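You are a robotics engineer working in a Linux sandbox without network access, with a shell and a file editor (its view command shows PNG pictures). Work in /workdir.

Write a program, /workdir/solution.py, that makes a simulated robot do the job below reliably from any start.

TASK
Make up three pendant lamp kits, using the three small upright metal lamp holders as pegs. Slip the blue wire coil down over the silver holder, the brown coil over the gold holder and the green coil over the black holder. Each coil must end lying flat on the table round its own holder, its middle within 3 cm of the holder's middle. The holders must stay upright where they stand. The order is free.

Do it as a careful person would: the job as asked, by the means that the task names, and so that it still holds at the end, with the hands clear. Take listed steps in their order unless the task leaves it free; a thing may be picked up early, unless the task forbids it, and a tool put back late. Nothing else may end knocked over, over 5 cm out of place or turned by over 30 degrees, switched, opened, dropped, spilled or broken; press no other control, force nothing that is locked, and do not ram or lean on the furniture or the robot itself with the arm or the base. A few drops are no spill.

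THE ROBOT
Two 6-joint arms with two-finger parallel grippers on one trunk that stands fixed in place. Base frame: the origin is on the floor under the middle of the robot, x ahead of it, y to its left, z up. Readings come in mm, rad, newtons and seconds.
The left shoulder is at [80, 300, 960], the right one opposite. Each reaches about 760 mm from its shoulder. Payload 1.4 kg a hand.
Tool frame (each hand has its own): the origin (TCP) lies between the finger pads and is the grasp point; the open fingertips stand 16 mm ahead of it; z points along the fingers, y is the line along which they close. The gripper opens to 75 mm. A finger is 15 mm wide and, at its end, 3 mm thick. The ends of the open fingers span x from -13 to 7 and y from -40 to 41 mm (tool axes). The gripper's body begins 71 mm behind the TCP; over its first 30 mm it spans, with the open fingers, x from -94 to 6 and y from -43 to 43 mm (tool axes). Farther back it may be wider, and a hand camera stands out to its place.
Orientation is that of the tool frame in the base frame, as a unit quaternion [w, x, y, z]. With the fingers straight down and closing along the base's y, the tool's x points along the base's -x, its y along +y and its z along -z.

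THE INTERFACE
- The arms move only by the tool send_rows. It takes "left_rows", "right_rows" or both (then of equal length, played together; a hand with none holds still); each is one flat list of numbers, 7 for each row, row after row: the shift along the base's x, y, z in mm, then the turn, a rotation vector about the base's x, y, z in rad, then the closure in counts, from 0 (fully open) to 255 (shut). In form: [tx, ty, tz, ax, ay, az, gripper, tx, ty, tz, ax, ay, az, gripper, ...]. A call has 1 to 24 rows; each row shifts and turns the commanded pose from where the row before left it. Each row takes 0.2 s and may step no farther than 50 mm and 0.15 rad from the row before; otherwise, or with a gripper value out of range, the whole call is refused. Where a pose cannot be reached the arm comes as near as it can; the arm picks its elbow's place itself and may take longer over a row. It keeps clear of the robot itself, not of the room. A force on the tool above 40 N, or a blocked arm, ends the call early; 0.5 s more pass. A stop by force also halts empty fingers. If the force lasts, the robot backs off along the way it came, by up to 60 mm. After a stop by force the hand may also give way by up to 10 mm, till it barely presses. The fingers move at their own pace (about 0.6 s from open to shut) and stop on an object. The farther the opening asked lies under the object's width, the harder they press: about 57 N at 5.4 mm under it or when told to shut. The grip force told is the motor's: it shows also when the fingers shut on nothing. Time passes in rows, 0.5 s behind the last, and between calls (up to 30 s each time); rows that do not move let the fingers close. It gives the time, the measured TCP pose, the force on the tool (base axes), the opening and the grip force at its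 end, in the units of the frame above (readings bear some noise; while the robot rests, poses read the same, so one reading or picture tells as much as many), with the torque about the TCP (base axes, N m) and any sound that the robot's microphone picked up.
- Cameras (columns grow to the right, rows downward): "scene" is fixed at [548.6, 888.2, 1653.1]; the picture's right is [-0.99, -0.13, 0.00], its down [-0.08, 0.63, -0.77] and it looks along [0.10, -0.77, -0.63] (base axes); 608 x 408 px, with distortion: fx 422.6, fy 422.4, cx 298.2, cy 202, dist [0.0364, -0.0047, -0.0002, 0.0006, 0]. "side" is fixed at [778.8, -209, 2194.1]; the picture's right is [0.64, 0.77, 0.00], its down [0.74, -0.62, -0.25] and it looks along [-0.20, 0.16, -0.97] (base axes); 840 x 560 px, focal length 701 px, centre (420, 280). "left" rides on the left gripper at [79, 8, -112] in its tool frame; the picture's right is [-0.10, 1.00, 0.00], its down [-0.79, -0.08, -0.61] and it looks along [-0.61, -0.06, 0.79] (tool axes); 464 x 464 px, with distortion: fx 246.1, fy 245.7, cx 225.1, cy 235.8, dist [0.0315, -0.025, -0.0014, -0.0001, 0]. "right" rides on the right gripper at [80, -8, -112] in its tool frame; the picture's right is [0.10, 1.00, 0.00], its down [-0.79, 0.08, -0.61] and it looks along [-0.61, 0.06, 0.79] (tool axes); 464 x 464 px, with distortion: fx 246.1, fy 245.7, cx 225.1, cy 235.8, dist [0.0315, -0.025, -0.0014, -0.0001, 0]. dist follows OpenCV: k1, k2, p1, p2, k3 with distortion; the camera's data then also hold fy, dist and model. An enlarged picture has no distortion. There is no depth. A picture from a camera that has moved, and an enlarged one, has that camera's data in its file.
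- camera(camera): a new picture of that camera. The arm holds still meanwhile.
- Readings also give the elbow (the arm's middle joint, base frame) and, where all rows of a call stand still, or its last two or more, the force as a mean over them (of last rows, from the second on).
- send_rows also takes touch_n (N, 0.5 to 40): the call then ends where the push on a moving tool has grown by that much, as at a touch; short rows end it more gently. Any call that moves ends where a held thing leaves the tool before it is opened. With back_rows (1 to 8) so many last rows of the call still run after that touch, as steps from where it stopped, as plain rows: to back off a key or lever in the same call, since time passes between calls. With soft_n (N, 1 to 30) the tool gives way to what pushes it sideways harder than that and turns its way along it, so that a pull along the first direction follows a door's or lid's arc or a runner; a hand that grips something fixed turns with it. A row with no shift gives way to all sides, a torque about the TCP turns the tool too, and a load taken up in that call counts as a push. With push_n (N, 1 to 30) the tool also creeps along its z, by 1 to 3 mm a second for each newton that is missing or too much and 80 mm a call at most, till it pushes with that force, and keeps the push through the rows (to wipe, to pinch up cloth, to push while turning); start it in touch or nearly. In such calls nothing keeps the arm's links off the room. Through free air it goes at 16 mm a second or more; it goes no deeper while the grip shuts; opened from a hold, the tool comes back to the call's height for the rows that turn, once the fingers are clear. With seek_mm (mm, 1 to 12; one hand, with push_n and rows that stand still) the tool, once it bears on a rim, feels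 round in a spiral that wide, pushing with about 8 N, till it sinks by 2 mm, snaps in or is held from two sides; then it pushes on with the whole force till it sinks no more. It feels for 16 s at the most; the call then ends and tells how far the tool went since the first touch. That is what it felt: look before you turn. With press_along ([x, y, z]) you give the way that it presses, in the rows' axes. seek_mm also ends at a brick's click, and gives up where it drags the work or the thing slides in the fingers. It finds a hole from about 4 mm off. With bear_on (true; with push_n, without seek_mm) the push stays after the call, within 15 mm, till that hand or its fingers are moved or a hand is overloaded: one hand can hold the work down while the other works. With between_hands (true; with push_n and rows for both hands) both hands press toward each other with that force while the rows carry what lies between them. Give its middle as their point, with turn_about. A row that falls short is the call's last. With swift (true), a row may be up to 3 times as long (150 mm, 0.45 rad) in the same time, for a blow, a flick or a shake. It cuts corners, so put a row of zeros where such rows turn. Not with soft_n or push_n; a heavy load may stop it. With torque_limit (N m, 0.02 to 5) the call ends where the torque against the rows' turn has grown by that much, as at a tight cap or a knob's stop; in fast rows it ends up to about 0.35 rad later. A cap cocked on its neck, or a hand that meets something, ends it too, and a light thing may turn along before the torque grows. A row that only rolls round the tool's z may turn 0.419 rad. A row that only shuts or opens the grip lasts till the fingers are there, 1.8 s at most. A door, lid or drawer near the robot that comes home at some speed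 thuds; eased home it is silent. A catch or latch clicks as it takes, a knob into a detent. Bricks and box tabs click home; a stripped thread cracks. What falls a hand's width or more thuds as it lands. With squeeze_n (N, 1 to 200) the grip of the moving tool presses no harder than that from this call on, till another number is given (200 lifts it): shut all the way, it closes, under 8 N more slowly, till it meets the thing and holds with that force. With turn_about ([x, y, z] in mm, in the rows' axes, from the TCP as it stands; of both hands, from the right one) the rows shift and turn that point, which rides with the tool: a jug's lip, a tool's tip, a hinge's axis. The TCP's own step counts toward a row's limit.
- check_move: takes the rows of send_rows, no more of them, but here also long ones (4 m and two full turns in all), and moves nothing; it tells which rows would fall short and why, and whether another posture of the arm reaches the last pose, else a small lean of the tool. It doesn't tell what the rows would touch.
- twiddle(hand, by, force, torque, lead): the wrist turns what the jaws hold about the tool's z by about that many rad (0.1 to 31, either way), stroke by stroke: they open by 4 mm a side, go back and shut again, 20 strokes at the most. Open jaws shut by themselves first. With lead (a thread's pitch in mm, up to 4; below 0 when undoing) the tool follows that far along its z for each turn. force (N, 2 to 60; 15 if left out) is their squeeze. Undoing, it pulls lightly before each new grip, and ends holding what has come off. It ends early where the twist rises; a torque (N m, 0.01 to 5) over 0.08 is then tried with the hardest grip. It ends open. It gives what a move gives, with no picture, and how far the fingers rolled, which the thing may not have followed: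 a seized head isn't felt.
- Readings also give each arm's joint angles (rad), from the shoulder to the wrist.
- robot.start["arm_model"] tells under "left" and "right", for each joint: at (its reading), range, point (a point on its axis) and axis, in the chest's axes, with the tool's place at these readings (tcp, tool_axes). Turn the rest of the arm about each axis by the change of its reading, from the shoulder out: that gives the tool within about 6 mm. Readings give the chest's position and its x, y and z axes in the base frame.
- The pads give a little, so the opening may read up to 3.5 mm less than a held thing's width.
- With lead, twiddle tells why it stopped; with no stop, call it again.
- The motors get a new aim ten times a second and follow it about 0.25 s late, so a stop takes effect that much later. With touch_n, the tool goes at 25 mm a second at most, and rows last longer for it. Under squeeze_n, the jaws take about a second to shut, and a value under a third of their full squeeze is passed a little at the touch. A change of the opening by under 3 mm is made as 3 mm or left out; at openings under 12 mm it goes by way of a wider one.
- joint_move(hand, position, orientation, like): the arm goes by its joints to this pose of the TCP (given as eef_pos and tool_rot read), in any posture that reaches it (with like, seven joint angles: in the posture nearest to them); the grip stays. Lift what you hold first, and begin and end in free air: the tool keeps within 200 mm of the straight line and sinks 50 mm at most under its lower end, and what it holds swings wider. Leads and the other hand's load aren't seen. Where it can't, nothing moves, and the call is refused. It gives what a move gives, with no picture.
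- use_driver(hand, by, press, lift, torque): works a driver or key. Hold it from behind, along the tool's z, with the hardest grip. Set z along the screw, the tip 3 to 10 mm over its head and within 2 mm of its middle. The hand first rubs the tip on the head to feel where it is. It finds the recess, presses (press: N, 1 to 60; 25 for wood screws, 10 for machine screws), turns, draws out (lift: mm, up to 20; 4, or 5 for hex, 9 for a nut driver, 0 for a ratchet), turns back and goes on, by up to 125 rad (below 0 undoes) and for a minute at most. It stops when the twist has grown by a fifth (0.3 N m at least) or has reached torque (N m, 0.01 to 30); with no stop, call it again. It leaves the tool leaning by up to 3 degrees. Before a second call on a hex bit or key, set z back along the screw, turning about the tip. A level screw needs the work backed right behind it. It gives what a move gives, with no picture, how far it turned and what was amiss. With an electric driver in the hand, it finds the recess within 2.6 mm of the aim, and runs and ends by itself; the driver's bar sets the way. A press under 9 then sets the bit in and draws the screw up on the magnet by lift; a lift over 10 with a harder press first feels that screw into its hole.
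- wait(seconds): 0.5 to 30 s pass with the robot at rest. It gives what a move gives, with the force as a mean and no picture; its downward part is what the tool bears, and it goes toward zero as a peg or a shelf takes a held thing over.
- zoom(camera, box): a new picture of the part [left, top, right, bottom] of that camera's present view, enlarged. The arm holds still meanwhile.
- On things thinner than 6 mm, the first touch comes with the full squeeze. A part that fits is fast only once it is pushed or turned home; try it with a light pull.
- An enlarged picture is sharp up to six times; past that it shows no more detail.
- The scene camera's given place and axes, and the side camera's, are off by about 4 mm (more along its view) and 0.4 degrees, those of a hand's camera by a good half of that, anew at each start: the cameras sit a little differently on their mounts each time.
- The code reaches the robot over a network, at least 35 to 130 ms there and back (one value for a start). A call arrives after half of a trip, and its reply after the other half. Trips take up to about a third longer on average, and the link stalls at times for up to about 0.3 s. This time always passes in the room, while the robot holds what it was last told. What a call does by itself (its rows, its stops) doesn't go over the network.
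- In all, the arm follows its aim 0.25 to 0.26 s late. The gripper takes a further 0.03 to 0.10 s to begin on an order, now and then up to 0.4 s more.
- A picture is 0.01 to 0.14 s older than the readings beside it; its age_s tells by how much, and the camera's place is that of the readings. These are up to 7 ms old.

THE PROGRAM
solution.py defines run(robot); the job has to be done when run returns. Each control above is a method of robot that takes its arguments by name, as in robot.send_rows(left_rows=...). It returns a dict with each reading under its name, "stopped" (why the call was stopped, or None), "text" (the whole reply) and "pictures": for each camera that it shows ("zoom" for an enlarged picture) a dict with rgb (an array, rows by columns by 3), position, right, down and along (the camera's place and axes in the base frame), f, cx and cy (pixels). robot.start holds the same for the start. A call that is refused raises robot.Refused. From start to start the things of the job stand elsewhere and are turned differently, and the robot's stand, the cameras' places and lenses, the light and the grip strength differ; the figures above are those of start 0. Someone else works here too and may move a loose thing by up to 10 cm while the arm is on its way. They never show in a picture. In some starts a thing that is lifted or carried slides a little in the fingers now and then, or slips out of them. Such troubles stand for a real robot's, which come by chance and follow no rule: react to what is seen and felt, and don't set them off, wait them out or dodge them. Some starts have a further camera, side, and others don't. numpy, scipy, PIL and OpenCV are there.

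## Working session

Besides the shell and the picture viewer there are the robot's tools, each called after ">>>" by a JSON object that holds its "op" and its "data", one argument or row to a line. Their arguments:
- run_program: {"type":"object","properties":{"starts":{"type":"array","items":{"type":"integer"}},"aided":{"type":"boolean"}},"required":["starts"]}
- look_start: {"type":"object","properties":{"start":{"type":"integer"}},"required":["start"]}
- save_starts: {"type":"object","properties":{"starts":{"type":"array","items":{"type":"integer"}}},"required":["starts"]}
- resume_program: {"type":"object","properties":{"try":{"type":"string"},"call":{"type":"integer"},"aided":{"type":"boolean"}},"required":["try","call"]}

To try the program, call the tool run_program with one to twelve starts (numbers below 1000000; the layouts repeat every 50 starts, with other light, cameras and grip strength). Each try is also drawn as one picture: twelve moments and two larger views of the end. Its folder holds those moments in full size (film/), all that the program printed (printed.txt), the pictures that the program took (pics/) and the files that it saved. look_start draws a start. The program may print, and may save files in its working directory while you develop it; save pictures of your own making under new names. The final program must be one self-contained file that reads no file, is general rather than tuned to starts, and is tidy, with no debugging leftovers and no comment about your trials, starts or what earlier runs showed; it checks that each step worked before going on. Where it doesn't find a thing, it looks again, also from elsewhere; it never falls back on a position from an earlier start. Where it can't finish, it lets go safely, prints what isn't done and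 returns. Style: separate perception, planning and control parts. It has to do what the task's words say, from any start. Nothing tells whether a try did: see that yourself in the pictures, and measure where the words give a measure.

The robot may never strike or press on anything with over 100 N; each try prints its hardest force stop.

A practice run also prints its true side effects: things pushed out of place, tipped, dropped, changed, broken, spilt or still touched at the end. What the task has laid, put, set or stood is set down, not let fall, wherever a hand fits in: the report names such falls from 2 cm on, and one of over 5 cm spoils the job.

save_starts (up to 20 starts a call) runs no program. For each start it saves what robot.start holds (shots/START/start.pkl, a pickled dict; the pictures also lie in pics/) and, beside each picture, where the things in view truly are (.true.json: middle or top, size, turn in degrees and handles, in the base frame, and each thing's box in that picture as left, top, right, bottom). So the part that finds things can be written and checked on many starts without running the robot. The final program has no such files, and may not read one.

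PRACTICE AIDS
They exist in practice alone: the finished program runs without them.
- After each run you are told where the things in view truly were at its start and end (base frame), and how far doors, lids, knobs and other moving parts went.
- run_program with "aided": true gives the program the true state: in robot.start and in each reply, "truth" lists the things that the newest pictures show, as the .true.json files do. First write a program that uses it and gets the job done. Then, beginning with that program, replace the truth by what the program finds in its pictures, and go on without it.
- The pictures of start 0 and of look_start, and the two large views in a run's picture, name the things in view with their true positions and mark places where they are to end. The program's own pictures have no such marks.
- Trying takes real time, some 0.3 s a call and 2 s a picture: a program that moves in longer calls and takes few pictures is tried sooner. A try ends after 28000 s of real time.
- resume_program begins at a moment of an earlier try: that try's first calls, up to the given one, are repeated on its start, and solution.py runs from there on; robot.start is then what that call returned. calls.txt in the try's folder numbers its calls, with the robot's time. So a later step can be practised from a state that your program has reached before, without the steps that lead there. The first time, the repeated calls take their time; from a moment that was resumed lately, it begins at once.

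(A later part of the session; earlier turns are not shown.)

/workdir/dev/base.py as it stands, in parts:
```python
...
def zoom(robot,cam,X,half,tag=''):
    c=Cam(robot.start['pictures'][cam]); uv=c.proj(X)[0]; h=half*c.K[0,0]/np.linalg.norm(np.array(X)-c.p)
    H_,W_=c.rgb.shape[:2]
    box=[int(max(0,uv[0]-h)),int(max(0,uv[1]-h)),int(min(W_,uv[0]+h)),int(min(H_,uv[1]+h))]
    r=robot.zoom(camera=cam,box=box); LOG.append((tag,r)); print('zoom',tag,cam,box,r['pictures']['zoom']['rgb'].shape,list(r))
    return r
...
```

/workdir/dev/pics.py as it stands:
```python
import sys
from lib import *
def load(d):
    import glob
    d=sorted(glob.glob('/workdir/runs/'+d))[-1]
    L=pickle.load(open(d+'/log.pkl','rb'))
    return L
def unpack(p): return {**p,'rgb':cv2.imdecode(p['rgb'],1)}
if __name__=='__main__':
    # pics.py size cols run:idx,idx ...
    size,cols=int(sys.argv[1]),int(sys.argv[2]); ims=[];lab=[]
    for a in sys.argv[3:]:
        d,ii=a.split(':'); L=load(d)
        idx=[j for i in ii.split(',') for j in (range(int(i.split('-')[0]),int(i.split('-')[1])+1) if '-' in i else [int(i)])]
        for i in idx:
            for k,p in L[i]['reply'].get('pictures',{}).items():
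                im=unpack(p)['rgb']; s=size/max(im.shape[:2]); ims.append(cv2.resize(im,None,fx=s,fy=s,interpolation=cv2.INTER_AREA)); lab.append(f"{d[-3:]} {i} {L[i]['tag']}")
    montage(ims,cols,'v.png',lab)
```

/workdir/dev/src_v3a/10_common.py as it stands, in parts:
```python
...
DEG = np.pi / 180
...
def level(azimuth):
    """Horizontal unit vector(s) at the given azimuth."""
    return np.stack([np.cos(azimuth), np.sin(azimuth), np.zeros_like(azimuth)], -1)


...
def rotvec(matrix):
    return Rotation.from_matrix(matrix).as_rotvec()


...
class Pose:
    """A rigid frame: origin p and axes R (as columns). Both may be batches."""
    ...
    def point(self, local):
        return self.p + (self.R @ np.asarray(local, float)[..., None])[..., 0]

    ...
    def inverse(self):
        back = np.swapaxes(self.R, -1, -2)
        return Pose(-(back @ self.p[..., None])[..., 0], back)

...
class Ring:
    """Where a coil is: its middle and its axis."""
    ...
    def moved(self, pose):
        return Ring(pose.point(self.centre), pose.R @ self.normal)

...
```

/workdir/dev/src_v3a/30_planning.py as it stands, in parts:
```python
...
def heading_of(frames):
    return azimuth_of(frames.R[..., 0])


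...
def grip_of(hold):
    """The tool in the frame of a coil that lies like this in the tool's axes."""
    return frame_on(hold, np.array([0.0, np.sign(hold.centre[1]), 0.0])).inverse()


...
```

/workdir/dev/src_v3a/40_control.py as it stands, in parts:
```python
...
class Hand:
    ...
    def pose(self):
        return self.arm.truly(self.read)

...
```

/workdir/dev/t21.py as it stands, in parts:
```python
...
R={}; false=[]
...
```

```bash
cd /workdir; cat dev/exp_base.py; cat > solution.py <<'EOF'
import numpy as np
def run(robot):
    def show(tag,r):
        z=robot.zoom(camera='scene',box=[150,120,450,330])
        c=[o for o in z.get('truth',[]) if o['name']=='wire coil' and o['centre'][0]>720 and -200<o['centre'][1]<0]
        print(tag,'pos',np.round(r['right_eef_pos'],1),'q',np.round(r['right_tool_rot'],3),'gap',r['right_finger_gap'],'grip',r['right_grasp_force'],[(o['centre'],o.get('tilt')) for o in c])
    show('start',robot.start)
    for g in np.arange(19.3,47.5,3.1):
        c=int(round(255*(1-g/75)))
        r=robot.send_rows(right_rows=[0,0,0,0,0,0,c]*3)
        show('%.1f'%g,r)
EOF
```

```text
"""Slip three wire coils over three lamp holders.

A coil is gripped by its wall, carried with its far side raised, hooked over
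its holder and set on its near edge. Easing the fingers apart then lowers it
flat. Lengths are in mm and angles in rad, in the base frame unless noted.

Parts: geometry, perception, planning, control, the job.
"""
from contextlib import suppress
from dataclasses import dataclass, replace
from itertools import combinations

import cv2
import numpy as np
from scipy import ndimage
from scipy.optimize import least_squares
from scipy.spatial.transform import Rotation


class Setback(Exception):
    """A step didn't work out."""


class Stopped(Setback):
    """A move was cut short or refused."""


# =============================================================================
# Geometry
# =============================================================================

KITS = {"blue": "silver", "brown": "gold", "green": "black"}
COIL, HOLDER = "coil", "holder"
TOLERANCE = 24.5         # how far a coil's middle may be measured from its holder's at the end

TABLE_Z = 880.0

COIL_MID = 65.0          # radius of the middle of the wall
COIL_WALL = 13.0         # half the width of the wall
COIL_HALF = 14.5         # half the height
COIL_CORNER = 5.0        # rounding of the wall's section
COIL_OUTER = COIL_MID + COIL_WALL
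COIL_REACH = 83.0        # the wall bulges this far out at the ties and at every eighth of a turn from them

HOLDER_RADIUS = 22.0
HOLDER_HEIGHT = 62.0

UP = np.array([0.0, 0.0, 1.0])
DEG = np.pi / 180


def unit(v):
    return v / np.linalg.norm(v, axis=-1, keepdims=True)


def dot(a, b):
    return np.sum(a * b, axis=-1)


def level(azimuth):
    """Horizontal unit vector(s) at the given azimuth."""
    return np.stack([np.cos(azimuth), np.sin(azimuth), np.zeros_like(azimuth)], -1)


def turn(rotvec):
    return Rotation.from_rotvec(rotvec).as_matrix()


def rotvec(matrix):
    return Rotation.from_matrix(matrix).as_rotvec()


def angle_between(a, b):
    return np.arctan2(np.linalg.norm(np.cross(a, b)), a @ b)


def ground_distance(a, b):
    return float(np.linalg.norm(a[:2] - b[:2]))


def azimuth_of(v):
    return np.arctan2(v[..., 1], v[..., 0])


def wrap(angle):
    return (angle + np.pi) % (2 * np.pi) - np.pi


@dataclass(frozen=True)
class Pose:
    """A rigid frame: origin p and axes R (as columns). Both may be batches."""
    p: np.ndarray
    R: np.ndarray

    def __matmul__(self, other):
        return Pose(self.point(other.p), self.R @ other.R)

    def __getitem__(self, index):
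        return Pose(self.p[index], self.R[index])

    def point(self, local):
        return self.p + (self.R @ np.asarray(local, float)[..., None])[..., 0]

    def points(self, local):
        """The (n, 3) local points, placed by each pose of the batch."""
        return self.p[..., None, :] + local @ np.swapaxes(self.R, -1, -2)

    def inverse(self):
        back = np.swapaxes(self.R, -1, -2)
        return Pose(-(back @ self.p[..., None])[..., 0], back)

    def shifted(self, offset):
        return Pose(self.p + offset, self.R)

    def is_near(self, other, distance, angle):
        return np.linalg.norm(self.p - other.p) < distance and np.linalg.norm(rotvec(self.R @ other.R.T)) < angle

    @staticmethod
    def from_axes(p, x, y):
        p, x, y = np.broadcast_arrays(p, x, y)
        return Pose(p, np.stack([x, y, np.cross(x, y)], -1))

    @staticmethod
    def stack(poses):
        return Pose(np.array([pose.p for pose in poses]), np.array([pose.R for pose in poses]))


def interpolate(waypoints, step, turn_step):
    """Poses along straight legs through the waypoints, without the first one."""
    poses = []
    for a, b in zip(waypoints, waypoints[1:]):
        shift, swing = b.p - a.p, rotvec(b.R @ a.R.T)
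        count = int(max(np.linalg.norm(shift) / step, np.linalg.norm(swing) / turn_step)) + 1
        poses += [Pose(a.p + shift * k / count, turn(swing * k / count) @ a.R) for k in range(1, count + 1)]
    return poses


@dataclass(frozen=True)
class Ring:
    """Where a coil is: its middle and its axis."""
    centre: np.ndarray
    normal: np.ndarray

    @staticmethod
    def lying(xy):
        return Ring(np.array([xy[0], xy[1], TABLE_Z + COIL_HALF]), UP)

    @property
    def tilt(self):
        return angle_between(self.normal, UP)

    @property
    def height(self):
        """How far its lowest point is above the table."""
        drop = ((COIL_OUTER - COIL_CORNER) * np.sin(self.tilt)
                + (COIL_HALF - COIL_CORNER) * abs(np.cos(self.tilt)) + COIL_CORNER)
        return self.centre[2] - drop - TABLE_Z

    def at_height(self, height):
        return Ring(self.centre + (height - self.height) * UP, self.normal)

    def is_near(self, other, distance, angle):
        return (np.linalg.norm(self.centre - other.centre) < distance
                and angle_between(self.normal, other.normal) < angle)

    def motion_to(self, other):
        """The least rigid motion that lays this ring on the other."""
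        axis = np.cross(self.normal, other.normal) + 1e-12
        R = turn(unit(axis) * angle_between(self.normal, other.normal))
        return Pose(other.centre - R @ self.centre, R)

    def moved(self, pose):
        return Ring(pose.point(self.centre), pose.R @ self.normal)

    def distance(self, points):
        """Signed distance of points from the coil's surface."""
        offset = points - self.centre
        height = offset @ self.normal
        radius = np.sqrt(np.maximum(dot(offset, offset) - height ** 2, 0))
        return box_distance(np.abs(radius - COIL_MID) - COIL_WALL + COIL_CORNER,
                            np.abs(height) - COIL_HALF + COIL_CORNER) - COIL_CORNER

    def wall_points(self, count):
        """Points round the middle of the wall."""
        across = unit(np.cross(self.normal, np.eye(3)[np.argmin(np.abs(self.normal))]))
        axes = np.array([across, np.cross(self.normal, across), self.normal])
        return self.centre + COIL_MID * level(np.arange(count) * 2 * np.pi / count) @ axes


def box_distance(a, b):
    """Signed distance from a rectangle, given the excess over its two half sizes."""
    return np.hypot(np.maximum(a, 0), np.maximum(b, 0)) + np.minimum(np.maximum(a, b), 0)


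def holder_distance(foot, points):
    """Signed distance of points from the holder that stands at foot."""
    offset = points - foot
    return box_distance(np.hypot(offset[..., 0], offset[..., 1]) - HOLDER_RADIUS,
                        offset[..., 2] - HOLDER_HEIGHT)


class World:
    """What is known of the table. Coils, their ties' azimuths and their holders' feet go by the coil's colour."""

    def __init__(self, clutter):
        self.coils, self.ties, self.holders = {}, {}, {}
        self.clutter = clutter

    def places(self):
        return {**{(COIL, colour): ring.centre for colour, ring in self.coils.items()},
                **{(HOLDER, colour): foot for colour, foot in self.holders.items()}}

    def put(self, kind, colour, place):
        if kind == COIL:
            self.coils[colour], self.ties[colour] = Ring.lying(place), 0.0
        else:
            self.holders[colour] = place

    def knows(self, colour):
        return colour in self.coils and colour in self.holders

    def offset(self, colour):
        return ground_distance(self.coils[colour].centre, self.holders[colour])

    def encircles(self, colour):
        return self.knows(colour) and self.coils[colour].tilt < 12 * DEG and self.offset(colour) < 40

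    def is_seated(self, colour):
        return self.knows(colour) and self.coils[colour].tilt == 0 and self.offset(colour) < TOLERANCE

    def clearance(self, points, but_coil=None, but_holder=None):
        """Distance of the points from the nearest coil or holder."""
        distances = [ring.distance(points) for colour, ring in self.coils.items() if colour != but_coil]
        distances += [holder_distance(foot, points) for colour, foot in self.holders.items() if colour != but_holder]
        return np.min([np.full(points.shape[:-1], np.inf), *distances], axis=0)


# =============================================================================
# Perception
# =============================================================================

# Hues are pairs (log red/green, log green/blue); tints are hues relative to the wood's.
WOOD = np.log([172.0, 151.0, 125.0])     # each camera is balanced to show the table in this colour
DARK = np.log(18.0)                      # the table is brighter than this even in shadow

CLEAR_LEAN = 6 * DEG     # a coil that rests on a holder or on another coil leans more than this
SLIGHT_LEAN = 1.6 * DEG  # one that rests on the rim of other things may lean as little as this
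SURE_COIL = 0.4          # support from which a coil's fit counts as a measurement
SURE_HOLDER = 0.5        # score from which a holder counts as seen where it is expected
CLEAR_HOLDER = 0.6       # and from which it counts anywhere else

FIXED_DOUBT = (5.0, 0.4 * DEG)       # how far a camera's pose may be off: a fixed one's and a hand's
HAND_DOUBT = (15.0, 4 * DEG)
LYING = (1.0, 0.1 * DEG)             # how far a coil on the table may seem raised and tilted to a trued camera


class View:
    """A balanced, distortion-free picture with its camera's pose (x right, y down, z along)."""

    def __init__(self, picture, pose, gains=1.0):
        self.pose = pose
        self.focal = np.array([picture["f"], picture.get("fy", picture["f"])], float)
        self.middle = np.array([picture["cx"], picture["cy"]], float)
        rgb = np.ascontiguousarray(picture["rgb"])
        if np.any(picture.get("dist", 0)):
            lens = np.diag([*self.focal, 1.0])
            lens[:2, 2] = self.middle
            rgb = cv2.undistort(rgb, lens, np.asarray(picture["dist"], float))
        self.size = np.array(rgb.shape[1::-1])
        self.log = np.log(cv2.GaussianBlur(np.float32(rgb * gains), (0, 0), 0.8) + 4)
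        self.light = self.log.mean(axis=2)
        hue = self.log[..., :2] - self.log[..., 1:]
        wood = self._wood_pixels(hue)
        self.tint = hue - np.median(hue[wood], axis=0)
        self.wood_light = float(np.median(self.light[wood]))
        self.paint = {colour: paint_mask(self.tint, colour) for colour in KITS}
        self.coils = ndimage.binary_opening(np.any(list(self.paint.values()), axis=0), np.ones((4, 4)))

    def _wood_pixels(self, hue):
        wood = (np.abs(hue + np.diff(WOOD)) < [0.08, 0.09]).all(axis=2) & (self.light > WOOD.mean() - 1.2)
        return wood if wood.any() else np.ones_like(wood)

    def project(self, points):
        local = (points - self.pose.p) @ self.pose.R
        depth = np.where(local[..., 2:] > 1, local[..., 2:], 1e-3)
        return local[..., :2] / depth * self.focal + self.middle

    def rays(self, pixels):
        flat = (pixels - self.middle) / self.focal
        return unit(np.column_stack([flat, np.ones(len(flat))])) @ self.pose.R.T

    def contains(self, pixels, border=0):
        return ((pixels >= border) & (pixels <= self.size - 1 - border)).all(axis=-1)

    def pixels_per_mm(self, point):
        return self.focal[0] / max((point - self.pose.p) @ self.pose.R[:, 2], 1.0)


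def sample(image, pixels):
    """The image's values at the pixels; zero outside of it."""
    flat = np.clip(pixels, -10, 1e4).astype(np.float32).reshape(-1, 2)
    padded = np.resize(flat, (len(flat) // 1024 + 1, 1024, 2))
    values = cv2.remap(np.asarray(image, np.float32), padded, None, cv2.INTER_LINEAR)
    return values.reshape(-1, *image.shape[2:])[:len(flat)].reshape(pixels.shape[:-1] + image.shape[2:])


def table_grid(area, step, z):
    x, y = np.meshgrid(*(np.arange(lo, hi + step / 2, step) for lo, hi in area.T), indexing="ij")
    return np.stack([x, y, np.full_like(x, z)], -1)


def around(point, reach):
    return np.array([point[:2] - reach, point[:2] + reach])


# ---- coils ------------------------------------------------------------------

def paint_mask(tint, colour):
    """The pixels that have the colour of this coil."""
    red, yellow = tint[..., 0], tint[..., 1]
    if colour == "blue":
        mask = (0.5 * red + 0.86 * yellow < -0.36) & (yellow < 0.7 * red)
    elif colour == "green":
        mask = (0.9 * red - 0.42 * yellow < -0.2) & (yellow > -0.12)
    else:
        mask = (red - 0.5 * np.maximum(yellow, 0) > 0.085) & (red < 0.5) & (yellow > -0.05) & (yellow < 0.22)
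    return ndimage.binary_opening(mask, np.ones((2, 2)))


def spot_coil(view, colour, area):
    """The likeliest place of a lying coil in the area, and the share of its wall seen there."""
    step = 4.0
    margin = COIL_OUTER + 30
    grid = table_grid(area + [[-margin], [margin]], step, TABLE_Z + 1.4 * COIL_HALF)
    painted = sample(view.paint[colour], view.project(grid))
    span = np.arange(-int(margin / step), int(margin / step) + 1) * step
    radius = np.hypot(*np.meshgrid(span, span))
    wall = np.abs(radius - COIL_MID) < COIL_WALL - 2
    clear = (radius < 25) | ((radius > COIL_OUTER + 16) & (radius < margin))
    kernel = wall / wall.sum() - 0.7 * clear / clear.sum()
    inner = (slice(len(span) // 2, -(len(span) // 2)),) * 2
    score = cv2.filter2D(painted, -1, kernel.astype(np.float32))[inner]
    best = np.unravel_index(np.argmax(score), score.shape)
    return Ring.lying(grid[inner][best]), float(score[best])


class Outline:
    """Sight rays through the edge of a coil's paint in one view, where the dark hand doesn't border it."""

    def __init__(self, view, colour, near, slack):
        groove = int(np.clip(3 * view.pixels_per_mm(near.centre), 1, 7)) | 1
        mask = cv2.morphologyEx(view.paint[colour].astype(np.uint8), cv2.MORPH_CLOSE,
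                                cv2.getStructuringElement(cv2.MORPH_ELLIPSE, (groove, groove)))
        patches = ndimage.label(mask)[0]
        on_wall = view.project(near.wall_points(180))
        on_wall = on_wall[view.contains(on_wall)].astype(int)
        mask &= np.isin(patches, patches[on_wall[:, 1], on_wall[:, 0]])
        soft = cv2.GaussianBlur(mask.astype(np.float32), (0, 0), 1.5)
        rows, columns = np.nonzero(mask > cv2.erode(mask, cv2.getStructuringElement(cv2.MORPH_CROSS, (3, 3))))
        slope_down, slope_right = np.gradient(soft)
        outward = -unit(np.column_stack([slope_right[rows, columns], slope_down[rows, columns]]) + 1e-9)
        pixels = np.column_stack([columns, rows]) + 0.5 * outward
        beyond = pixels + 3 * outward
        keep = (view.contains(beyond, 6) & (sample(soft, beyond) < 0.15)
                & (sample(soft, pixels - 2 * outward) > 0.7) & (sample(view.light, beyond) > DARK))
        self.origin = view.pose.p
        self.rays = view.rays(pixels[keep])
        self.rays = self.rays[self.misses(near) < slack]
        self.rays = self.rays[::len(self.rays) // 250 + 1]

    def misses(self, ring):
        """By how much each ray misses the coil; negative where it passes through."""
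        depths = (self.rays @ (ring.centre - self.origin))[:, None] + np.linspace(-84, 84, 57)
< truncated lines 374-1503 >
...ass Job:
    def __init__(self, robot):
        self.hands = {name: Hand(robot, name) for name in ("left", "right")}
        self.tracker = Tracker(robot)
        self.world = self.tracker.world
        self.attempts = dict.fromkeys(KITS, 0)

    def run(self):
        for hand in self.hands.values():
            self.park(hand)
        self.tracker.first_look()
        missing = self.find(kit(*KITS))
        while pick := self.next_pick():
            self.attempts[pick.colour] += 1
            self.handle(pick)
            is_last = all(self.world.is_seated(colour) for colour in KITS if colour != pick.colour)
            missing = self.find(kit(*KITS) if is_last else kit(pick.colour) | missing)
        for colour, finish in KITS.items():
            if kit(colour) & missing:
                print(f"Not done, or not seen to be: the {colour} coil or the {finish} holder is out of sight.")
            elif not self.world.is_seated(colour):
                print(f"Not done: the {colour} coil does not lie flat round the {finish} holder.")

    def find(self, wanted):
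        """Measure all that is in view, and look for the wanted things from everywhere. Returns those not found."""
        tracker = self.tracker
        missing = wanted - tracker.measure(tracker.cameras, KITS)
        if missing:
            missing = tracker.search(tracker.cameras, missing)
        lookouts = [(hand, pose) for hand in self.hands.values() for pose in hand.arm.lookout_poses()]
        places = [place for thing, place in self.world.places().items() if thing in missing]
        for hand, pose in sorted(lookouts, key=lambda lookout: sum(lookout[0].arm.distance(p) for p in places)):
            if not missing:
                break
            with suppress(Stopped):
                self.transit(hand, pose)
                missing = tracker.search(tracker.cameras, missing)
                if missing:
                    missing = tracker.search([hand.camera()], missing)
            self.park(hand)
        for kind, colour in missing:
            if kind == COIL:
                self.world.coils.pop(colour, None)
        return missing

    def next_pick(self):
        """The easiest move that is left to do. Coils that lean on something go first."""
        arms = [hand.arm for hand in self.hands.values()]
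        todo = [colour for colour in KITS
                if self.world.knows(colour) and not self.world.is_seated(colour) and self.attempts[colour] < ATTEMPTS]
        leaning = [colour for colour in todo if self.world.coils[colour].tilt > CLEAR_LEAN]
        return (cheapest(plan_move(arms, self.world, colour) for colour in leaning)
                or cheapest(plan_move(arms, self.world, colour) for colour in todo))

    def handle(self, pick):
        """Carry or slide one coil, and end with the hand empty and out of the way whatever happens."""
        hand, colour = self.hands[pick.arm.name], pick.colour
        try:
            pick = self.take(hand, pick)
            if pick.goal is None:
                self.deliver(hand, colour)
            else:
                self.slide(hand, colour, pick.goal)
        except Setback as setback:
            print(f"A setback with the {colour} coil: {setback}.")
            pick.arm.failed_headings[colour].append(pick.heading)
            if hand.laden and hand.grips:
                self.put_down(hand, colour)
        if hand.hold is not None:
            self.world.coils[colour] = Ring.lying(laid_flat(hand.frame))
        hand.release()
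        self.park(hand)

    # ---- with the hand empty ----

    def transit(self, hand, goal):
        hand.untrim()
        hand.follow(plan_transit(hand.arm, hand.pose, goal, self.world))

    def park(self, hand):
        """Draw the hand clear and bring it to rest beside the trunk."""
        for _ in range(3):
            with suppress(Stopped):
                hand.glide(withdrawn(hand.pose))
                self.transit(hand, hand.arm.rest_pose())
                hand.start_afresh()
                return

    def take(self, hand, pick):
        """Grip the coil's wall, following the coil if it has been moved. Returns the pick as it was made."""
        colour = pick.colour
        hand.set_fingers([OPEN_GAP])
        for _ in range(6):
            expected, tie = self.world.coils[colour], self.world.ties[colour]
            self.transit(hand, withdrawn(pick.tool(expected)))
            self.tracker.sight_coil(hand, colour)
            ring = self.world.coils[colour]
            if not ring.is_near(expected, 25.0, 8 * DEG) or abs(wrap(8 * (self.world.ties[colour] - tie))) > 0.9:
                pick = plan_move([hand.arm], self.world, colour)
                if pick is None:
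                    raise Setback("it no longer lies within this arm's reach")
            elif self.straddle(hand, colour, pick.tool(ring)):
                hand.close(FIRM if pick.goal is None else GENTLE)
                if not hand.grips:
                    raise Setback("the fingers missed its wall")
                hand.take_hold(ring)
                return pick
        raise Setback("the fingers couldn't be set on its wall")

    def straddle(self, hand, colour, tool):
        """Set the open fingers astride the coil's wall; tells whether it was still there."""
        hand.move(withdrawn(tool))
        hand.move(tool.shifted(8 * UP))
        if not self.tracker.confirm_coil(hand, colour):
            hand.glide(withdrawn(hand.pose))
            return False
        hand.settle(tool.shifted(8 * UP), within=4.0)
        hand.follow([tool.shifted(3 * UP), tool.shifted(-2 * UP)])
        return True

    # ---- with a coil in the hand ----

    def deliver(self, hand, colour):
        """Bring the gripped coil over its holder and stand it on its foot there."""
        hand.lift()
        self.tracker.track(hand, colour)
        if is_shallow(hand.grip):
            raise Setback("it slid down in the fingers")
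        for _ in range(3):
            if self.hook_on(hand, colour, self.approach(hand, colour)):
                return
        raise Setback("it couldn't be lined up with its holder")

    def carry(self, hand, colour, frames):
        grip = hand.grip
        hand.follow([frame @ grip for frame in interpolate([hand.frame, *frames], 14.0, 3 * DEG)])
        hand.settle(frames[-1] @ grip, within=5.0)
        self.tracker.track(hand, colour)

    def approach(self, hand, colour):
        """Carry the coil to just before its holder. Returns the hook to go on with."""
        for _ in range(5):
            carry = plan_carry(hand.arm, hand.frame, hand.grip, self.world, colour)
            if carry.cost >= IMPOSSIBLE:
                raise Setback("there is no clear way to its holder with this grip")
            if hand.frame.is_near(carry.frames[-1], 30.0, 15 * DEG):
                return carry.hook
            self.carry(hand, colour, carry.frames)
        raise Setback("it couldn't be brought up to its holder")

    def hook_on(self, hand, colour, hook):
        """Pass the coil's raised side over the holder and stand it on its foot; tells whether it stands right."""
        holders, goal = self.world.holders, laid_flat(hook.down(np.zeros(3)))
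        for tolerance in (8.0, 10.0, 13.0):
            hand.move(hook.over(holders[colour]) @ hand.grip, within=5.0)
            self.tracker.track(hand, colour)
            miss = np.linalg.norm(self.way_to(hand, colour, goal))
            if not tolerance < miss < 30.0:
                break
        if miss > tolerance:
            return False
        hand.lower(hook.down(holders[colour]) @ hand.grip)
        if hand.coil.height < 14.0:
            self.tracker.track(hand, colour, standing=True)
            if (np.linalg.norm(self.way_to(hand, colour, goal)) < 30.0 and self.drag(hand, colour, goal, 5.5) < 12.0
                    and swing_room(hand.frame, holders[colour]) > 3.0):
                return True
        hand.lift()
        self.tracker.track(hand, colour)
        return False

    def slide(self, hand, colour, goal):
        """Move the lying coil to the goal without lifting it."""
        hand.nudge(-3 * UP)
        self.tracker.track(hand, colour, standing=True)
        self.drag(hand, colour, goal, 2.5 if self.world.encircles(colour) else 12.0)
        hand.glide(hand.pose)

    def drag(self, hand, colour, goal, within):
        """Drag the coil over the table toward the goal while it follows. Returns the distance that is left."""
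        for _ in range(6):
            way = self.way_to(hand, colour, goal)
            if np.linalg.norm(way) < within or np.linalg.norm(hand.lead[:2]) > 30.0:
                break
            hand.nudge(0.9 * way)
            self.tracker.track(hand, colour, standing=True)
        return np.linalg.norm(self.way_to(hand, colour, goal))

    def way_to(self, hand, colour, goal):
        """From where the gripped coil would come to lie to the goal, which counts from its holder's foot."""
        return (self.world.holders[colour] + goal - laid_flat(hand.frame)) * [1, 1, 0]

    def put_down(self, hand, colour):
        """Stand a coil that can't be delivered on the table, at a free place if it can be brought to one."""
        for _ in range(4):
            with suppress(Setback):
                if hand.grips:
                    self.carry(hand, colour, plan_put_down(hand.arm, hand.frame, hand.grip, self.world, colour))
                break
        with suppress(Setback):
            hand.lower(hand.pose.shifted(-hand.coil.height * UP))


def run(robot):
    Job(robot).run()

ROWS=np.array([[3.0487633130314293, 0.9459551113896438, 2.823769808960037, -0.0020086547556122485, -0.005074584917957169, -0.0009976098068108354, 255.0], [10.156419224059505, -1.9066395700926435, 2.641607172845056, -0.01214883599413829, -0.05209233674941035, 0.00791976518746475, 255.0], [10.03770396659803, -1.9485987920031178, 2.681401533990652, -0.012168398748543996, -0.05196841954306762, 0.007806697541305293, 255.0], [9.915536458867678, -1.9925134123840493, 2.711848531940632, -0.012188377603475228, -0.051840831605796736, 0.007701022759761239, 255.0], [9.790589488710225, -2.0382958845466135, 2.7324804784647085, -0.012209788810324277, -0.05171069793849256, 0.0076038635078423894, 255.0], [9.663549807536015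, -2.085836502100186, 2.74291412280013, -0.012233762767830251, -0.051579107191645324, 0.007516143921770716, 255.0], [9.535107706883082, -2.1350042876321638, 2.7428532181215814, -0.012261522237190414, -0.05144708271108588, 0.007438560493647475, 255.0], [9.405946627322692, -2.185648311205206, 2.7320883559909817, -0.012294353304940797, -0.05131554811813442, 0.0073715556387236375, 255.0], [9.27673342267417, -2.2375992279444716, 2.7104942654804063, -0.01233356860130983, -0.05118528874037368, 0.0073152963794225956, 255.0], [9.148109995353138, -2.290670785140051, 2.67802502058737, -0.012380462762446797, -0.051056910829362215, 0.007269660693411544, 255.0], [9.020687024079848, -2.344661063188518, 2.634707796268458, -0.012436260792483951, -0.05093080107083549, 0.007234233986859204, 255.0], [8.895040415944436, -2.399353278965336, 2.5806359462901582, -0.012502060786301285, -0.05080708935952763, 0.007208317815545328, 255.0], [8.771710933110285, -2.4545160854524255, 2.5159622381369218, -0.012578773335821825, -0.05068561811475525, 0.007190952352257061, 255.0], [8.651207180170218, -2.5099034335634656, 2.44089306752187, -0.012667060756883624, -0.05056592148812599, 0.007180953188498415, 255.0], [8.534011808256764, -2.5652542037933728, 2.355684385086306, -0.012767279921738487, -0.05044721759834414, 0.007176961906021887, 255.0], [8.42059042122537, -2.620291947229532, 2.260639901427453, -0.012879432846448371, -0.05032841637560562, 0.0071775085533016285, 255.0], [8.31140228974607, -2.6747251775212035, 2.156111900834162, -0.013003129165161022, -0.05020814470101901, 0.007181082854370802, 255.0], [8.206911629197634, -2.728248708773293, 2.042504706441946, -0.013137564166017279, -0.05008478932627927, 0.007186209834281736, 255.0], [8.107597917113026, -2.7805465241523493, 1.9202805291981804, -0.013281515164605481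, -0.04995655665320529, 0.007191524743960412, 255.0], [8.01396355100485, -2.8312965788412683, 1.7899671399204635, -0.013433357713871977, -0.049821546990018374, 0.00719584185743982, 255.0], [0.0, 2.842170943040401e-14, 1.1368683772161603e-13, -1.4903065938247483e-16, -3.5841231773621894e-16, 1.1247230506390926e-16, 255.0]]); CMD=Pose(np.array([498.1754736570938, 20.036442897577892, 968.0781232839979]),np.array([[-0.2212739026246377, -0.9173371935730864, 0.33095367244482454], [-0.7231849018036127, 0.3820248720254524, 0.5753786535467196], [-0.6542487736484963, -0.11202441895136347, -0.747936542587704]]))
START={'arm_model': {'left': {'at': [0.00489, 0.13788, 0.0, 2.06106, 0.93742, 1.56678, -0.00192], 'range': [[-2.58309, 3.01942], [-1.53589, 2.05949], [0.0, 0.0], [0.03491, 3.05433], [-1.53589, 1.53589], [0.03491, 3.10669], [-2.05949, 2.05949]], 'point': [[60.0, 300.0, -40.9], [80.0, 299.9, 0.0], [80.0, 299.9, 0.0], [116.3, 299.7, 261.5], [349.8, 298.6, 166.1], [389.7, 298.4, 92.3], [350.4, 298.5, 56.8]], 'axis': [[0.0, 0.0, -1.0], [0.0048, 1.0, 0.0], [0.0, 0.0, 0.0], [0.0048, 1.0, 0.0], [0.0048, 1.0, 0.0], [1.0, -0.0048, 0.0053], [-0.0053, 0.004, 1.0]], 'slides': [False, False, False, False, False, False, False], 'tcp': [307.1, 298.2, -74.4], 'tool_axes': [[-1.0, 0.0068, -0.0053], [0.0068, 1.0, -0.0039], [0.0053, -0.004, -1.0]]}, 'right': {'at': [-0.00454, 0.13614, 0.0, 2.06455, 0.92817, 1.57778, -0.00454], 'range': [[-2.58309, 3.01942], [-1.53589, 2.05949], [0.0, 0.0], [0.03491, 3.05433], [-1.53589, 1.53589], [0.03491, 3.10669], [-2.05949, 2.05949]], 'point': [[60.0, -300.0, -40.9], [80.0, -300.1, 0.0], [80.0, -300.1, 0.0], [115.8, -300.2, 261.6], [349.1, -301.3, 165.8], [389.6, -301.5, 92.3], [350.6, -301.6, 56.5]], 'axis': [[0.0, 0.0, 1.0], [0.0045, 1.0, 0.0], [0.0, 0.0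, 0.0], [0.0045, 1.0, 0.0], [0.0045, 1.0, 0.0], [-0.9999, 0.0045, -0.0129], [0.0129, -0.0071, -0.9999]], 'slides': [False, False, False, False, False, False, False], 'tcp': [308.3, -302.5, -75.1], 'tool_axes': [[-0.9999, 0.0, -0.0129], [0.0001, 1.0, -0.0071], [0.0129, -0.0071, -0.9999]]}}, 'chest position': [-0.1, 0.0, 960.0]}
def run(robot):
    np.set_printoptions(precision=1,suppress=True)
    ch=Chain(START,'right'); P=CMD
    for part in (ROWS[:8],ROWS[8:12],ROWS[12:14],ROWS[14:16],ROWS[16:17],ROWS[17:18],ROWS[18:19],ROWS[19:20]):
        for row in part: P=Pose(P.p+row[:3],turn(row[3:6])@P.R)
        r=robot.send_rows(right_rows=part.ravel().tolist())
        w,x,y,z=r['right_tool_rot']; Q=Pose(np.array(r['right_eef_pos']),Rotation.from_quat([x,y,z,w]).as_matrix())
        print(Q.p,round(np.linalg.norm(P.p-Q.p)),round(np.linalg.norm(rotvec(P.R@Q.R.T))/DEG,1),(ch.solve(Q)[0]-ch.solve(P)[0])/DEG,r['right_wrist_force'],r['stopped'])
        if r['stopped']: break
```

>>> {"op": "resume_program", "data": {
  "try": "024_start519",
  "call": 130,
  "aided": true
}}

```text
start 519: the program ran to its end; ended at 283 s after 21 calls; force stops 0; side effects: none; picture: runs/025_start519/film.png
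truly, at the start (base frame, mm): wire coil middle [441.0, 153.0, 895.0], turned 85.0 degrees; store table top [680.0, -100.0, 880.0], turned -90.0 degrees; wire coil middle [459.0, -63.0, 895.0], turned 24.0 degrees; wire coil middle [512.0, -273.0, 895.0], turned 168.0 degrees; lamp holder middle [592.0, 270.0, 911.0], turned -180.0 degrees; lamp holder middle [649.0, -372.0, 911.0], turned -180.0 degrees
truly, at the end (base frame, mm): wire coil middle [605.0, 270.0, 895.0], turned 68.0 degrees; store table top [680.0, -100.0, 880.0], turned -90.0 degrees; wire coil middle [830.0, -131.0, 895.0], turned 26.0 degrees; wire coil middle [659.0, -374.0, 895.0], turned -167.0 degrees; lamp holder middle [817.0, -119.0, 911.0], turned 180.0 degrees; lamp holder middle [649.0, -372.0, 911.0], turned -180.0 degrees; lamp holder middle [592.0, 270.0, 911.0], turned -180.0 degrees; hard hat middle [840.0, -520.0, 950.0], turned -180.0 degrees
start pos [ 747.6 -136.4  899.7] q [-0.439  0.728 -0.494  0.181] gap 22.3 grip 60.1 [([777.0, -130.0, 951.0], 55)]
19.3 pos [ 747.7 -136.   899.8] q [-0.439  0.729 -0.493  0.182] gap 22.3 grip 25.5 [([777.0, -129.0, 951.0], 55)]
22.4 pos [ 754.6 -134.2  911.3] q [-0.456  0.722 -0.48   0.199] gap 22.0 grip 0.0 [([830.0, -131.0, 895.0], 0)]
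25.5 pos [ 755.1 -134.4  912.2] q [-0.457  0.722 -0.48   0.199] gap 26.0 grip 0.0 [([830.0, -131.0, 895.0], 0)]
28.6 pos [ 755.4 -134.1  913.3] q [-0.458  0.721 -0.479  0.201] gap 28.8 grip 0.0 [([830.0, -131.0, 895.0], 0)]
31.7 pos [ 755.6 -134.1  913.5] q [-0.458  0.722 -0.478  0.202] gap 31.9 grip 0.1 [([830.0, -131.0, 895.0], 0)]
34.8 pos [ 755.7 -134.5  913.6] q [-0.458  0.722 -0.478  0.201] gap 35.0 grip 0.0 [([830.0, -131.0, 895.0], 0)]
37.9 pos [ 755.6 -133.6  914.2] q [-0.457  0.723 -0.477  0.201] gap 37.8 grip 0.1 [([830.0, -131.0, 895.0], 0)]
41.0 pos [ 756.  -134.3  914.5] q [-0.458  0.722 -0.478  0.201] gap 40.9 grip 0.1 [([830.0, -131.0, 895.0], 0)]
44.1 pos [ 755.9 -134.   914.7] q [-0.458  0.722 -0.477  0.202] gap 44.0 grip 0.0 [([830.0, -131.0, 895.0], 0)]
47.2 pos [ 756.5 -134.3  915.7] q [-0.46   0.721 -0.477  0.204] gap 46.8 grip 0.1 [([830.0, -131.0, 895.0], 0)]
```

```bash
cd /workdir/dev; cat > t46.py <<'EOF'
from pics import *
import glob
out=[]
for d in sorted(glob.glob('../runs/'+sys.argv[1])):
    try: L=load(d.split('/')[-1])
    except Exception: continue
    for i,e in enumerate(L):
        if e['tag']=='release' and L[i-1]['tag']=='track':
            n=[k for k in e['kw']][0].split('_')[0]; h=e['state']['hands'][n]
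            if h['hold'] is None: continue
            hold=Ring(*h['hold']); pose=Pose(*h['pose']); g=grip_of(hold); fr=pose@g.inverse(); r=hold.moved(pose)
            if r.tilt<20*DEG: continue
            mv=np.array(e['reply'][n+'_eef_pos'])-h['read'][0]
            tip=g.point([0,0,16.])
            out.append((round(r.tilt/DEG),d[-8:],round(mv[2]),round(mv@level(heading_of(fr))),round((h['cmd'][0]-h['read'][0])[2]),round(tip[2]),round(np.arcsin(abs(g.R[1,2]))/DEG)))
out.sort()
print(len(out))
for lo,hi in((20,36),(36,42),(42,46),(46,50),(50,70)):
    s=[o for o in out if lo<=o[0]<hi]
    print(lo,hi,len(s),'up',np.percentile([o[2] for o in s],[0,50,100]) if s else '','lead',np.percentile([o[4] for o in s],[0,50,100]) if s else '')
for o in out:
    if o[0]>=46: print(o)
EOF
python3 t46.py '0[12][0-9]_*'; cd ..; cat > solution.py <<'EOF'
import numpy as np
def run(robot):
    rows=[]
    for g in np.arange(19.3,47.5,3.1):
        rows+=[[0,0,0,0,0,0,int(round(255*(1-g/75)))]]*3
    robot.send_rows(right_rows=sum(rows[:24],[]))
    robot.send_rows(right_rows=sum(rows[24:],[]))
    robot.send_rows(right_rows=[-10,-6,19,0,0,0,95]*3)
EOF
```

```text
193
20 36 88 up [-4.   7.5 13. ] lead [-8.  4. 13.]
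36 42 72 up [ 0.  7. 15.] lead [-10.   1.  18.]
42 46 17 up [ 6.  8. 13.] lead [-9.  1. 13.]
46 50 7 up [-1.  6. 12.] lead [-12.   0.  11.]
50 70 9 up [ 7.  8. 19.] lead [-15.  12.  26.]
(47, 'start313', 7, 0, -4, 3, 1)
(47, 'start356', -1, 0, 0, 26, 9)
(47, 'start363', 10, 7, 5, 6, 1)
(48, '_start57', 6, 2, -5, 1, 16)
(49, '_start58', 12, -2, 11, 3, 32)
(49, '_start63', 6, 2, -12, 1, 0)
(49, 'start513', 2, 1, 4, 7, 0)
(51, 'start258', 7, 2, -5, 7, 39)
(52, '_start63', 9, 5, 9, 1, 2)
(52, 'start208', 7, 5, 3, 3, 23)
(52, 'start208', 14, 9, 17, 0, 24)
(52, 'start558', 19, 10, 26, 2, 32)
(55, 'start218', 8, 5, 16, 0, 24)
(55, 'start356', 7, -3, -15, 4, 31)
(55, 'start519', 16, 10, 19, 4, 15)
(60, 'start319', 8, 5, 12, 2, 11)
```

>>> {"op": "resume_program", "data": {
  "try": "024_start519",
  "call": 130,
  "aided": true
}}

```text
start 519: the program ran to its end; ended at 278 s after 3 calls; force stops 0; side effects: none; picture: runs/026_start519/film.png
truly, at the start (base frame, mm): wire coil middle [441.0, 153.0, 895.0], turned 85.0 degrees; store table top [680.0, -100.0, 880.0], turned -90.0 degrees; wire coil middle [459.0, -63.0, 895.0], turned 24.0 degrees; wire coil middle [512.0, -273.0, 895.0], turned 168.0 degrees; lamp holder middle [592.0, 270.0, 911.0], turned -180.0 degrees; lamp holder middle [649.0, -372.0, 911.0], turned -180.0 degrees
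truly, at the end (base frame, mm): wire coil middle [605.0, 270.0, 895.0], turned 68.0 degrees; store table top [680.0, -100.0, 880.0], turned -90.0 degrees; wire coil middle [823.0, -126.0, 895.0], turned 30.0 degrees; wire coil middle [659.0, -374.0, 895.0], turned -167.0 degrees; lamp holder middle [817.0, -119.0, 911.0], turned 180.0 degrees; lamp holder middle [649.0, -372.0, 911.0], turned -180.0 degrees; lamp holder middle [592.0, 270.0, 911.0], turned -180.0 degrees; hard hat middle [840.0, -520.0, 950.0], turned -180.0 degrees
```

```bash
cd /workdir; cat > solution.py <<'EOF'
import numpy as np
def run(robot):
    robot.send_rows(right_rows=[0,0,0,0,0,0,95]*5)
    robot.send_rows(right_rows=[-10,-6,19,0,0,0,95]*3)
    robot.wait(seconds=3)
EOF
```

```text
(no output)
```

>>> {"op": "resume_program", "data": {
  "try": "024_start519",
  "call": 130,
  "aided": true
}}

```text
start 519: the program ran to its end; ended at 276 s after 3 calls; force stops 0; side effects: none; picture: runs/027_start519/film.png
truly, at the start (base frame, mm): wire coil middle [441.0, 153.0, 895.0], turned 85.0 degrees; store table top [680.0, -100.0, 880.0], turned -90.0 degrees; wire coil middle [459.0, -63.0, 895.0], turned 24.0 degrees; wire coil middle [512.0, -273.0, 895.0], turned 168.0 degrees; lamp holder middle [592.0, 270.0, 911.0], turned -180.0 degrees; lamp holder middle [649.0, -372.0, 911.0], turned -180.0 degrees
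truly, at the end (base frame, mm): wire coil middle [605.0, 270.0, 895.0], turned 68.0 degrees; store table top [680.0, -100.0, 880.0], turned -90.0 degrees; wire coil middle [827.0, -109.0, 895.0], turned 42.0 degrees; wire coil middle [659.0, -374.0, 895.0], turned -167.0 degrees; lamp holder middle [817.0, -119.0, 911.0], turned 180.0 degrees; lamp holder middle [649.0, -372.0, 911.0], turned -180.0 degrees; lamp holder middle [592.0, 270.0, 911.0], turned -180.0 degrees; hard hat middle [840.0, -520.0, 950.0], turned -180.0 degrees
```

```bash
cd /workdir; cat > solution.py <<'EOF'
import numpy as np
def run(robot):
    r=robot.send_rows(right_rows=[0,0,12,0,0,0,255]*4+[0,0,0,0,0,0,255]*3)
    z=robot.zoom(camera='scene',box=[150,120,450,330])
    print([(o['centre'],o.get('tilt')) for o in z.get('truth',[]) if o['name']=='wire coil'])
    robot.send_rows(right_rows=[0,0,0,0,0,0,95]*5)
    robot.send_rows(right_rows=[-10,-6,19,0,0,0,95]*3)
    robot.wait(seconds=3)
EOF
```

```text
(no output)
```

>>> {"op": "resume_program", "data": {
  "try": "024_start519",
  "call": 130,
  "aided": true
}}

```text
start 519: the program ran to its end; ended at 278 s after 5 calls; force stops 0; side effects: none; picture: runs/028_start519/film.png
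truly, at the start (base frame, mm): wire coil middle [441.0, 153.0, 895.0], turned 85.0 degrees; store table top [680.0, -100.0, 880.0], turned -90.0 degrees; wire coil middle [459.0, -63.0, 895.0], turned 24.0 degrees; wire coil middle [512.0, -273.0, 895.0], turned 168.0 degrees; lamp holder middle [592.0, 270.0, 911.0], turned -180.0 degrees; lamp holder middle [649.0, -372.0, 911.0], turned -180.0 degrees
truly, at the end (base frame, mm): wire coil middle [605.0, 270.0, 895.0], turned 68.0 degrees; store table top [680.0, -100.0, 880.0], turned -90.0 degrees; wire coil middle [817.0, -118.0, 895.0], turned 32.0 degrees; wire coil middle [659.0, -374.0, 895.0], turned -167.0 degrees; lamp holder middle [817.0, -119.0, 911.0], turned 180.0 degrees; lamp holder middle [649.0, -372.0, 911.0], turned -180.0 degrees; lamp holder middle [592.0, 270.0, 911.0], turned -180.0 degrees; hard hat middle [840.0, -520.0, 950.0], turned -180.0 degrees
[([605.0, 270.0, 895.0], 0), ([771.0, -131.0, 948.0], 50), ([659.0, -374.0, 895.0], 0)]
```

```bash
cd /workdir; cat > solution.py <<'EOF'
import numpy as np
def run(robot):
    r=robot.send_rows(right_rows=[-1,0,12,0,0,0,255]*7+[0,0,0,0,0,0,255]*3)
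    z=robot.zoom(camera='scene',box=[150,120,450,330])
    print([(o['centre'],o.get('tilt')) for o in z.get('truth',[]) if o['name']=='wire coil'])
    r=robot.send_rows(right_rows=[0,0,0,0,0,0,95]*5)
    print(r['text'][-300:])
    robot.send_rows(right_rows=[-10,-6,19,0,0,0,95]*3)
    robot.wait(seconds=3)
EOF
```

```text
(no output)
```

>>> {"op": "resume_program", "data": {
  "try": "024_start519",
  "call": 130,
  "aided": true
}}

```text
start 519: the program ran to its end; ended at 279 s after 5 calls; force stops 0; side effects: none; picture: runs/029_start519/film.png
truly, at the start (base frame, mm): wire coil middle [441.0, 153.0, 895.0], turned 85.0 degrees; store table top [680.0, -100.0, 880.0], turned -90.0 degrees; wire coil middle [459.0, -63.0, 895.0], turned 24.0 degrees; wire coil middle [512.0, -273.0, 895.0], turned 168.0 degrees; lamp holder middle [592.0, 270.0, 911.0], turned -180.0 degrees; lamp holder middle [649.0, -372.0, 911.0], turned -180.0 degrees
truly, at the end (base frame, mm): wire coil middle [605.0, 270.0, 895.0], turned 68.0 degrees; store table top [680.0, -100.0, 880.0], turned -90.0 degrees; wire coil middle [801.0, -114.0, 895.0], turned 47.0 degrees; wire coil middle [659.0, -374.0, 895.0], turned -167.0 degrees; lamp holder middle [817.0, -119.0, 911.0], turned 180.0 degrees; lamp holder middle [649.0, -372.0, 911.0], turned -180.0 degrees; lamp holder middle [592.0, 270.0, 911.0], turned -180.0 degrees; hard hat middle [840.0, -520.0, 950.0], turned -180.0 degrees
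[([605.0, 270.0, 895.0], 0), ([766.0, -132.0, 971.0], 48), ([659.0, -374.0, 895.0], 0)]
ap: 47.1
right_grasp_force: 0.0
right_joint angles: [0.229, 1.061, 0.0, 0.67, 0.435, 1.274, -1.569]
right_elbow: [303.9, -242.9, 1089.0]
right joints allow a turn about the tool's z of: [0.175, -0.349]
chest position: [0.1, -0.0, 959.9]
chest axes: [[1.0, 0.0, 0.0], [0.0, 1.0, 0.0], [0.0, 0.0, 1.0]]
```

```bash
cd /workdir; cat > solution.py <<'EOF'
import numpy as np
def run(robot):
    r=robot.send_rows(right_rows=[-1,0,12,0,0,0,255]*10+[0,0,0,0,0,0,255]*3)
    z=robot.zoom(camera='scene',box=[150,120,450,330])
    print([(o['centre'],o.get('tilt')) for o in z.get('truth',[]) if o['name']=='wire coil'])
    r=robot.send_rows(right_rows=[0,0,0,0,0,0,95]*5)
    print([l for l in r['text'].split('\n') if 'thud' in l or 'sound' in l])
    robot.send_rows(right_rows=[-10,-6,19,0,0,0,95]*3)
    robot.wait(seconds=3)
EOF
```

```text
(no output)
```

>>> {"op": "resume_program", "data": {
  "try": "024_start519",
  "call": 130,
  "aided": true
}}

```text
start 519: the program ran to its end; ended at 279 s after 5 calls; force stops 0; side effects: wire coil was dropped, not set down; picture: runs/030_start519/film.png
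truly, at the start (base frame, mm): wire coil middle [441.0, 153.0, 895.0], turned 85.0 degrees; store table top [680.0, -100.0, 880.0], turned -90.0 degrees; wire coil middle [459.0, -63.0, 895.0], turned 24.0 degrees; wire coil middle [512.0, -273.0, 895.0], turned 168.0 degrees; lamp holder middle [592.0, 270.0, 911.0], turned -180.0 degrees; lamp holder middle [649.0, -372.0, 911.0], turned -180.0 degrees
truly, at the end (base frame, mm): wire coil middle [605.0, 270.0, 895.0], turned 68.0 degrees; store table top [680.0, -100.0, 880.0], turned -90.0 degrees; wire coil middle [804.0, -117.0, 895.0], turned 30.0 degrees; wire coil middle [659.0, -374.0, 895.0], turned -167.0 degrees; lamp holder middle [817.0, -119.0, 911.0], turned 180.0 degrees; lamp holder middle [649.0, -372.0, 911.0], turned -180.0 degrees; lamp holder middle [592.0, 270.0, 911.0], turned -180.0 degrees; hard hat middle [840.0, -520.0, 950.0], turned -180.0 degrees
[([605.0, 270.0, 895.0], 0), ([765.0, -133.0, 1017.0], 48), ([659.0, -374.0, 895.0], 0)]
[]
```

```bash
cd /workdir; cat > solution.py <<'EOF'
def run(robot):
    robot.wait(seconds=3)
EOF
```

```text
(no output)
```

>>> {"op": "resume_program", "data": {
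  "try": "024_start519",
  "call": 133,
  "aided": true
}}

```text
start 519: the program ran to its end; ended at 284 s after 1 calls; force stops 0; side effects: none; picture: runs/031_start519/film.png
truly, at the start (base frame, mm): wire coil middle [441.0, 153.0, 895.0], turned 85.0 degrees; store table top [680.0, -100.0, 880.0], turned -90.0 degrees; wire coil middle [459.0, -63.0, 895.0], turned 24.0 degrees; wire coil middle [512.0, -273.0, 895.0], turned 168.0 degrees; lamp holder middle [592.0, 270.0, 911.0], turned -180.0 degrees; lamp holder middle [649.0, -372.0, 911.0], turned -180.0 degrees
truly, at the end (base frame, mm): wire coil middle [605.0, 270.0, 895.0], turned 68.0 degrees; store table top [680.0, -100.0, 880.0], turned -90.0 degrees; wire coil middle [825.0, -124.0, 895.0], turned 31.0 degrees; wire coil middle [659.0, -374.0, 895.0], turned -167.0 degrees; lamp holder middle [817.0, -119.0, 911.0], turned 180.0 degrees; lamp holder middle [649.0, -372.0, 911.0], turned -180.0 degrees; lamp holder middle [592.0, 270.0, 911.0], turned -180.0 degrees; hard hat middle [840.0, -520.0, 950.0], turned -180.0 degrees
```

```bash
cd /workdir; python3 - <<'EOF'
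import sys; sys.path.insert(0,'dev')
import os; os.chdir('dev')
from pics import *
L=load('024_start519'); h=L[131]['state']['hands']['right']
d=h['read'][0]-h['cmd'][0]; a=rotvec(h['read'][1]@h['cmd'][1].T)
print(d,a)
open('../solution.py','w').write(f'''
import numpy as np
D=np.array({d.tolist()}); A=np.array({a.tolist()})
def run(robot):
    def show(tag,r):
        z=robot.zoom(camera='scene',box=[150,120,450,330])
        c=[o for o in z.get('truth',[]) if o['name']=='wire coil' and o['centre'][0]>720 and -200<o['centre'][1]<0]
        print(tag,'pos',np.round(r['right_eef_pos'],1),'q',np.round(r['right_tool_rot'],3),'gap',r['right_finger_gap'],'grip',r['right_grasp_force'],[(o['centre'],o.get('tilt')) for o in c])
    show('start',robot.start)
    show('down',robot.send_rows(right_rows=[float(v) for v in (*(D+[0,0,-5])/3,*A/3,255)]*3+[0,0,0,0,0,0,255]*3))
    for g in np.arange(19.3,38,3.1):
        c=int(round(255*(1-g/75)))
        r=robot.send_rows(right_rows=[0,0,0,0,0,0,c]*3)
        show('%.1f'%g,r)
''')
EOF
```

```text
[ -8.97  -3.69 -18.56] [-0.01  0.08 -0.01]
```

>>> {"op": "resume_program", "data": {
  "try": "024_start519",
  "call": 130,
  "aided": true
}}

```text
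start 519: the program ran to its end; ended at 282 s after 17 calls; force stops 0; side effects: none; picture: runs/032_start519/film.png
truly, at the start (base frame, mm): wire coil middle [441.0, 153.0, 895.0], turned 85.0 degrees; store table top [680.0, -100.0, 880.0], turned -90.0 degrees; wire coil middle [459.0, -63.0, 895.0], turned 24.0 degrees; wire coil middle [512.0, -273.0, 895.0], turned 168.0 degrees; lamp holder middle [592.0, 270.0, 911.0], turned -180.0 degrees; lamp holder middle [649.0, -372.0, 911.0], turned -180.0 degrees
truly, at the end (base frame, mm): wire coil middle [605.0, 270.0, 895.0], turned 68.0 degrees; store table top [680.0, -100.0, 880.0], turned -90.0 degrees; wire coil middle [821.0, -124.0, 895.0], turned 31.0 degrees; wire coil middle [659.0, -374.0, 895.0], turned -167.0 degrees; lamp holder middle [817.0, -119.0, 911.0], turned 180.0 degrees; lamp holder middle [649.0, -372.0, 911.0], turned -180.0 degrees; lamp holder middle [592.0, 270.0, 911.0], turned -180.0 degrees; hard hat middle [840.0, -520.0, 950.0], turned -180.0 degrees
start pos [ 747.6 -136.4  899.7] q [-0.439  0.728 -0.494  0.181] gap 22.3 grip 60.1 [([777.0, -130.0, 951.0], 55)]
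down pos [ 747.2 -135.6  899.2] q [-0.439  0.728 -0.494  0.181] gap 22.0 grip 60.1 [([777.0, -130.0, 951.0], 55)]
19.3 pos [ 747.2 -135.5  899.2] q [-0.441  0.727 -0.493  0.183] gap 22.3 grip 25.5 [([777.0, -130.0, 951.0], 55)]
22.4 pos [ 749.5 -134.5  903.3] q [-0.448  0.723 -0.491  0.188] gap 23.9 grip 12.3 [([792.0, -132.0, 947.0], 52)]
25.5 pos [ 749.5 -134.5  903.3] q [-0.448  0.723 -0.491  0.188] gap 23.9 grip 12.5 [([792.0, -132.0, 947.0], 52)]
28.6 pos [ 749.3 -135.   902.8] q [-0.446  0.724 -0.492  0.188] gap 30.7 grip 10.7 [([802.0, -127.0, 934.0], 34)]
31.7 pos [ 749.2 -135.   902.9] q [-0.446  0.724 -0.492  0.188] gap 30.7 grip 10.6 [([802.0, -127.0, 934.0], 34)]
34.8 pos [ 749.8 -134.9  903.7] q [-0.447  0.724 -0.49   0.19 ] gap 34.7 grip 0.1 [([821.0, -124.0, 895.0], 0)]
37.9 pos [ 750.3 -135.   904.8] q [-0.447  0.724 -0.489  0.19 ] gap 37.5 grip 0.2 [([821.0, -124.0, 895.0], 0)]
```

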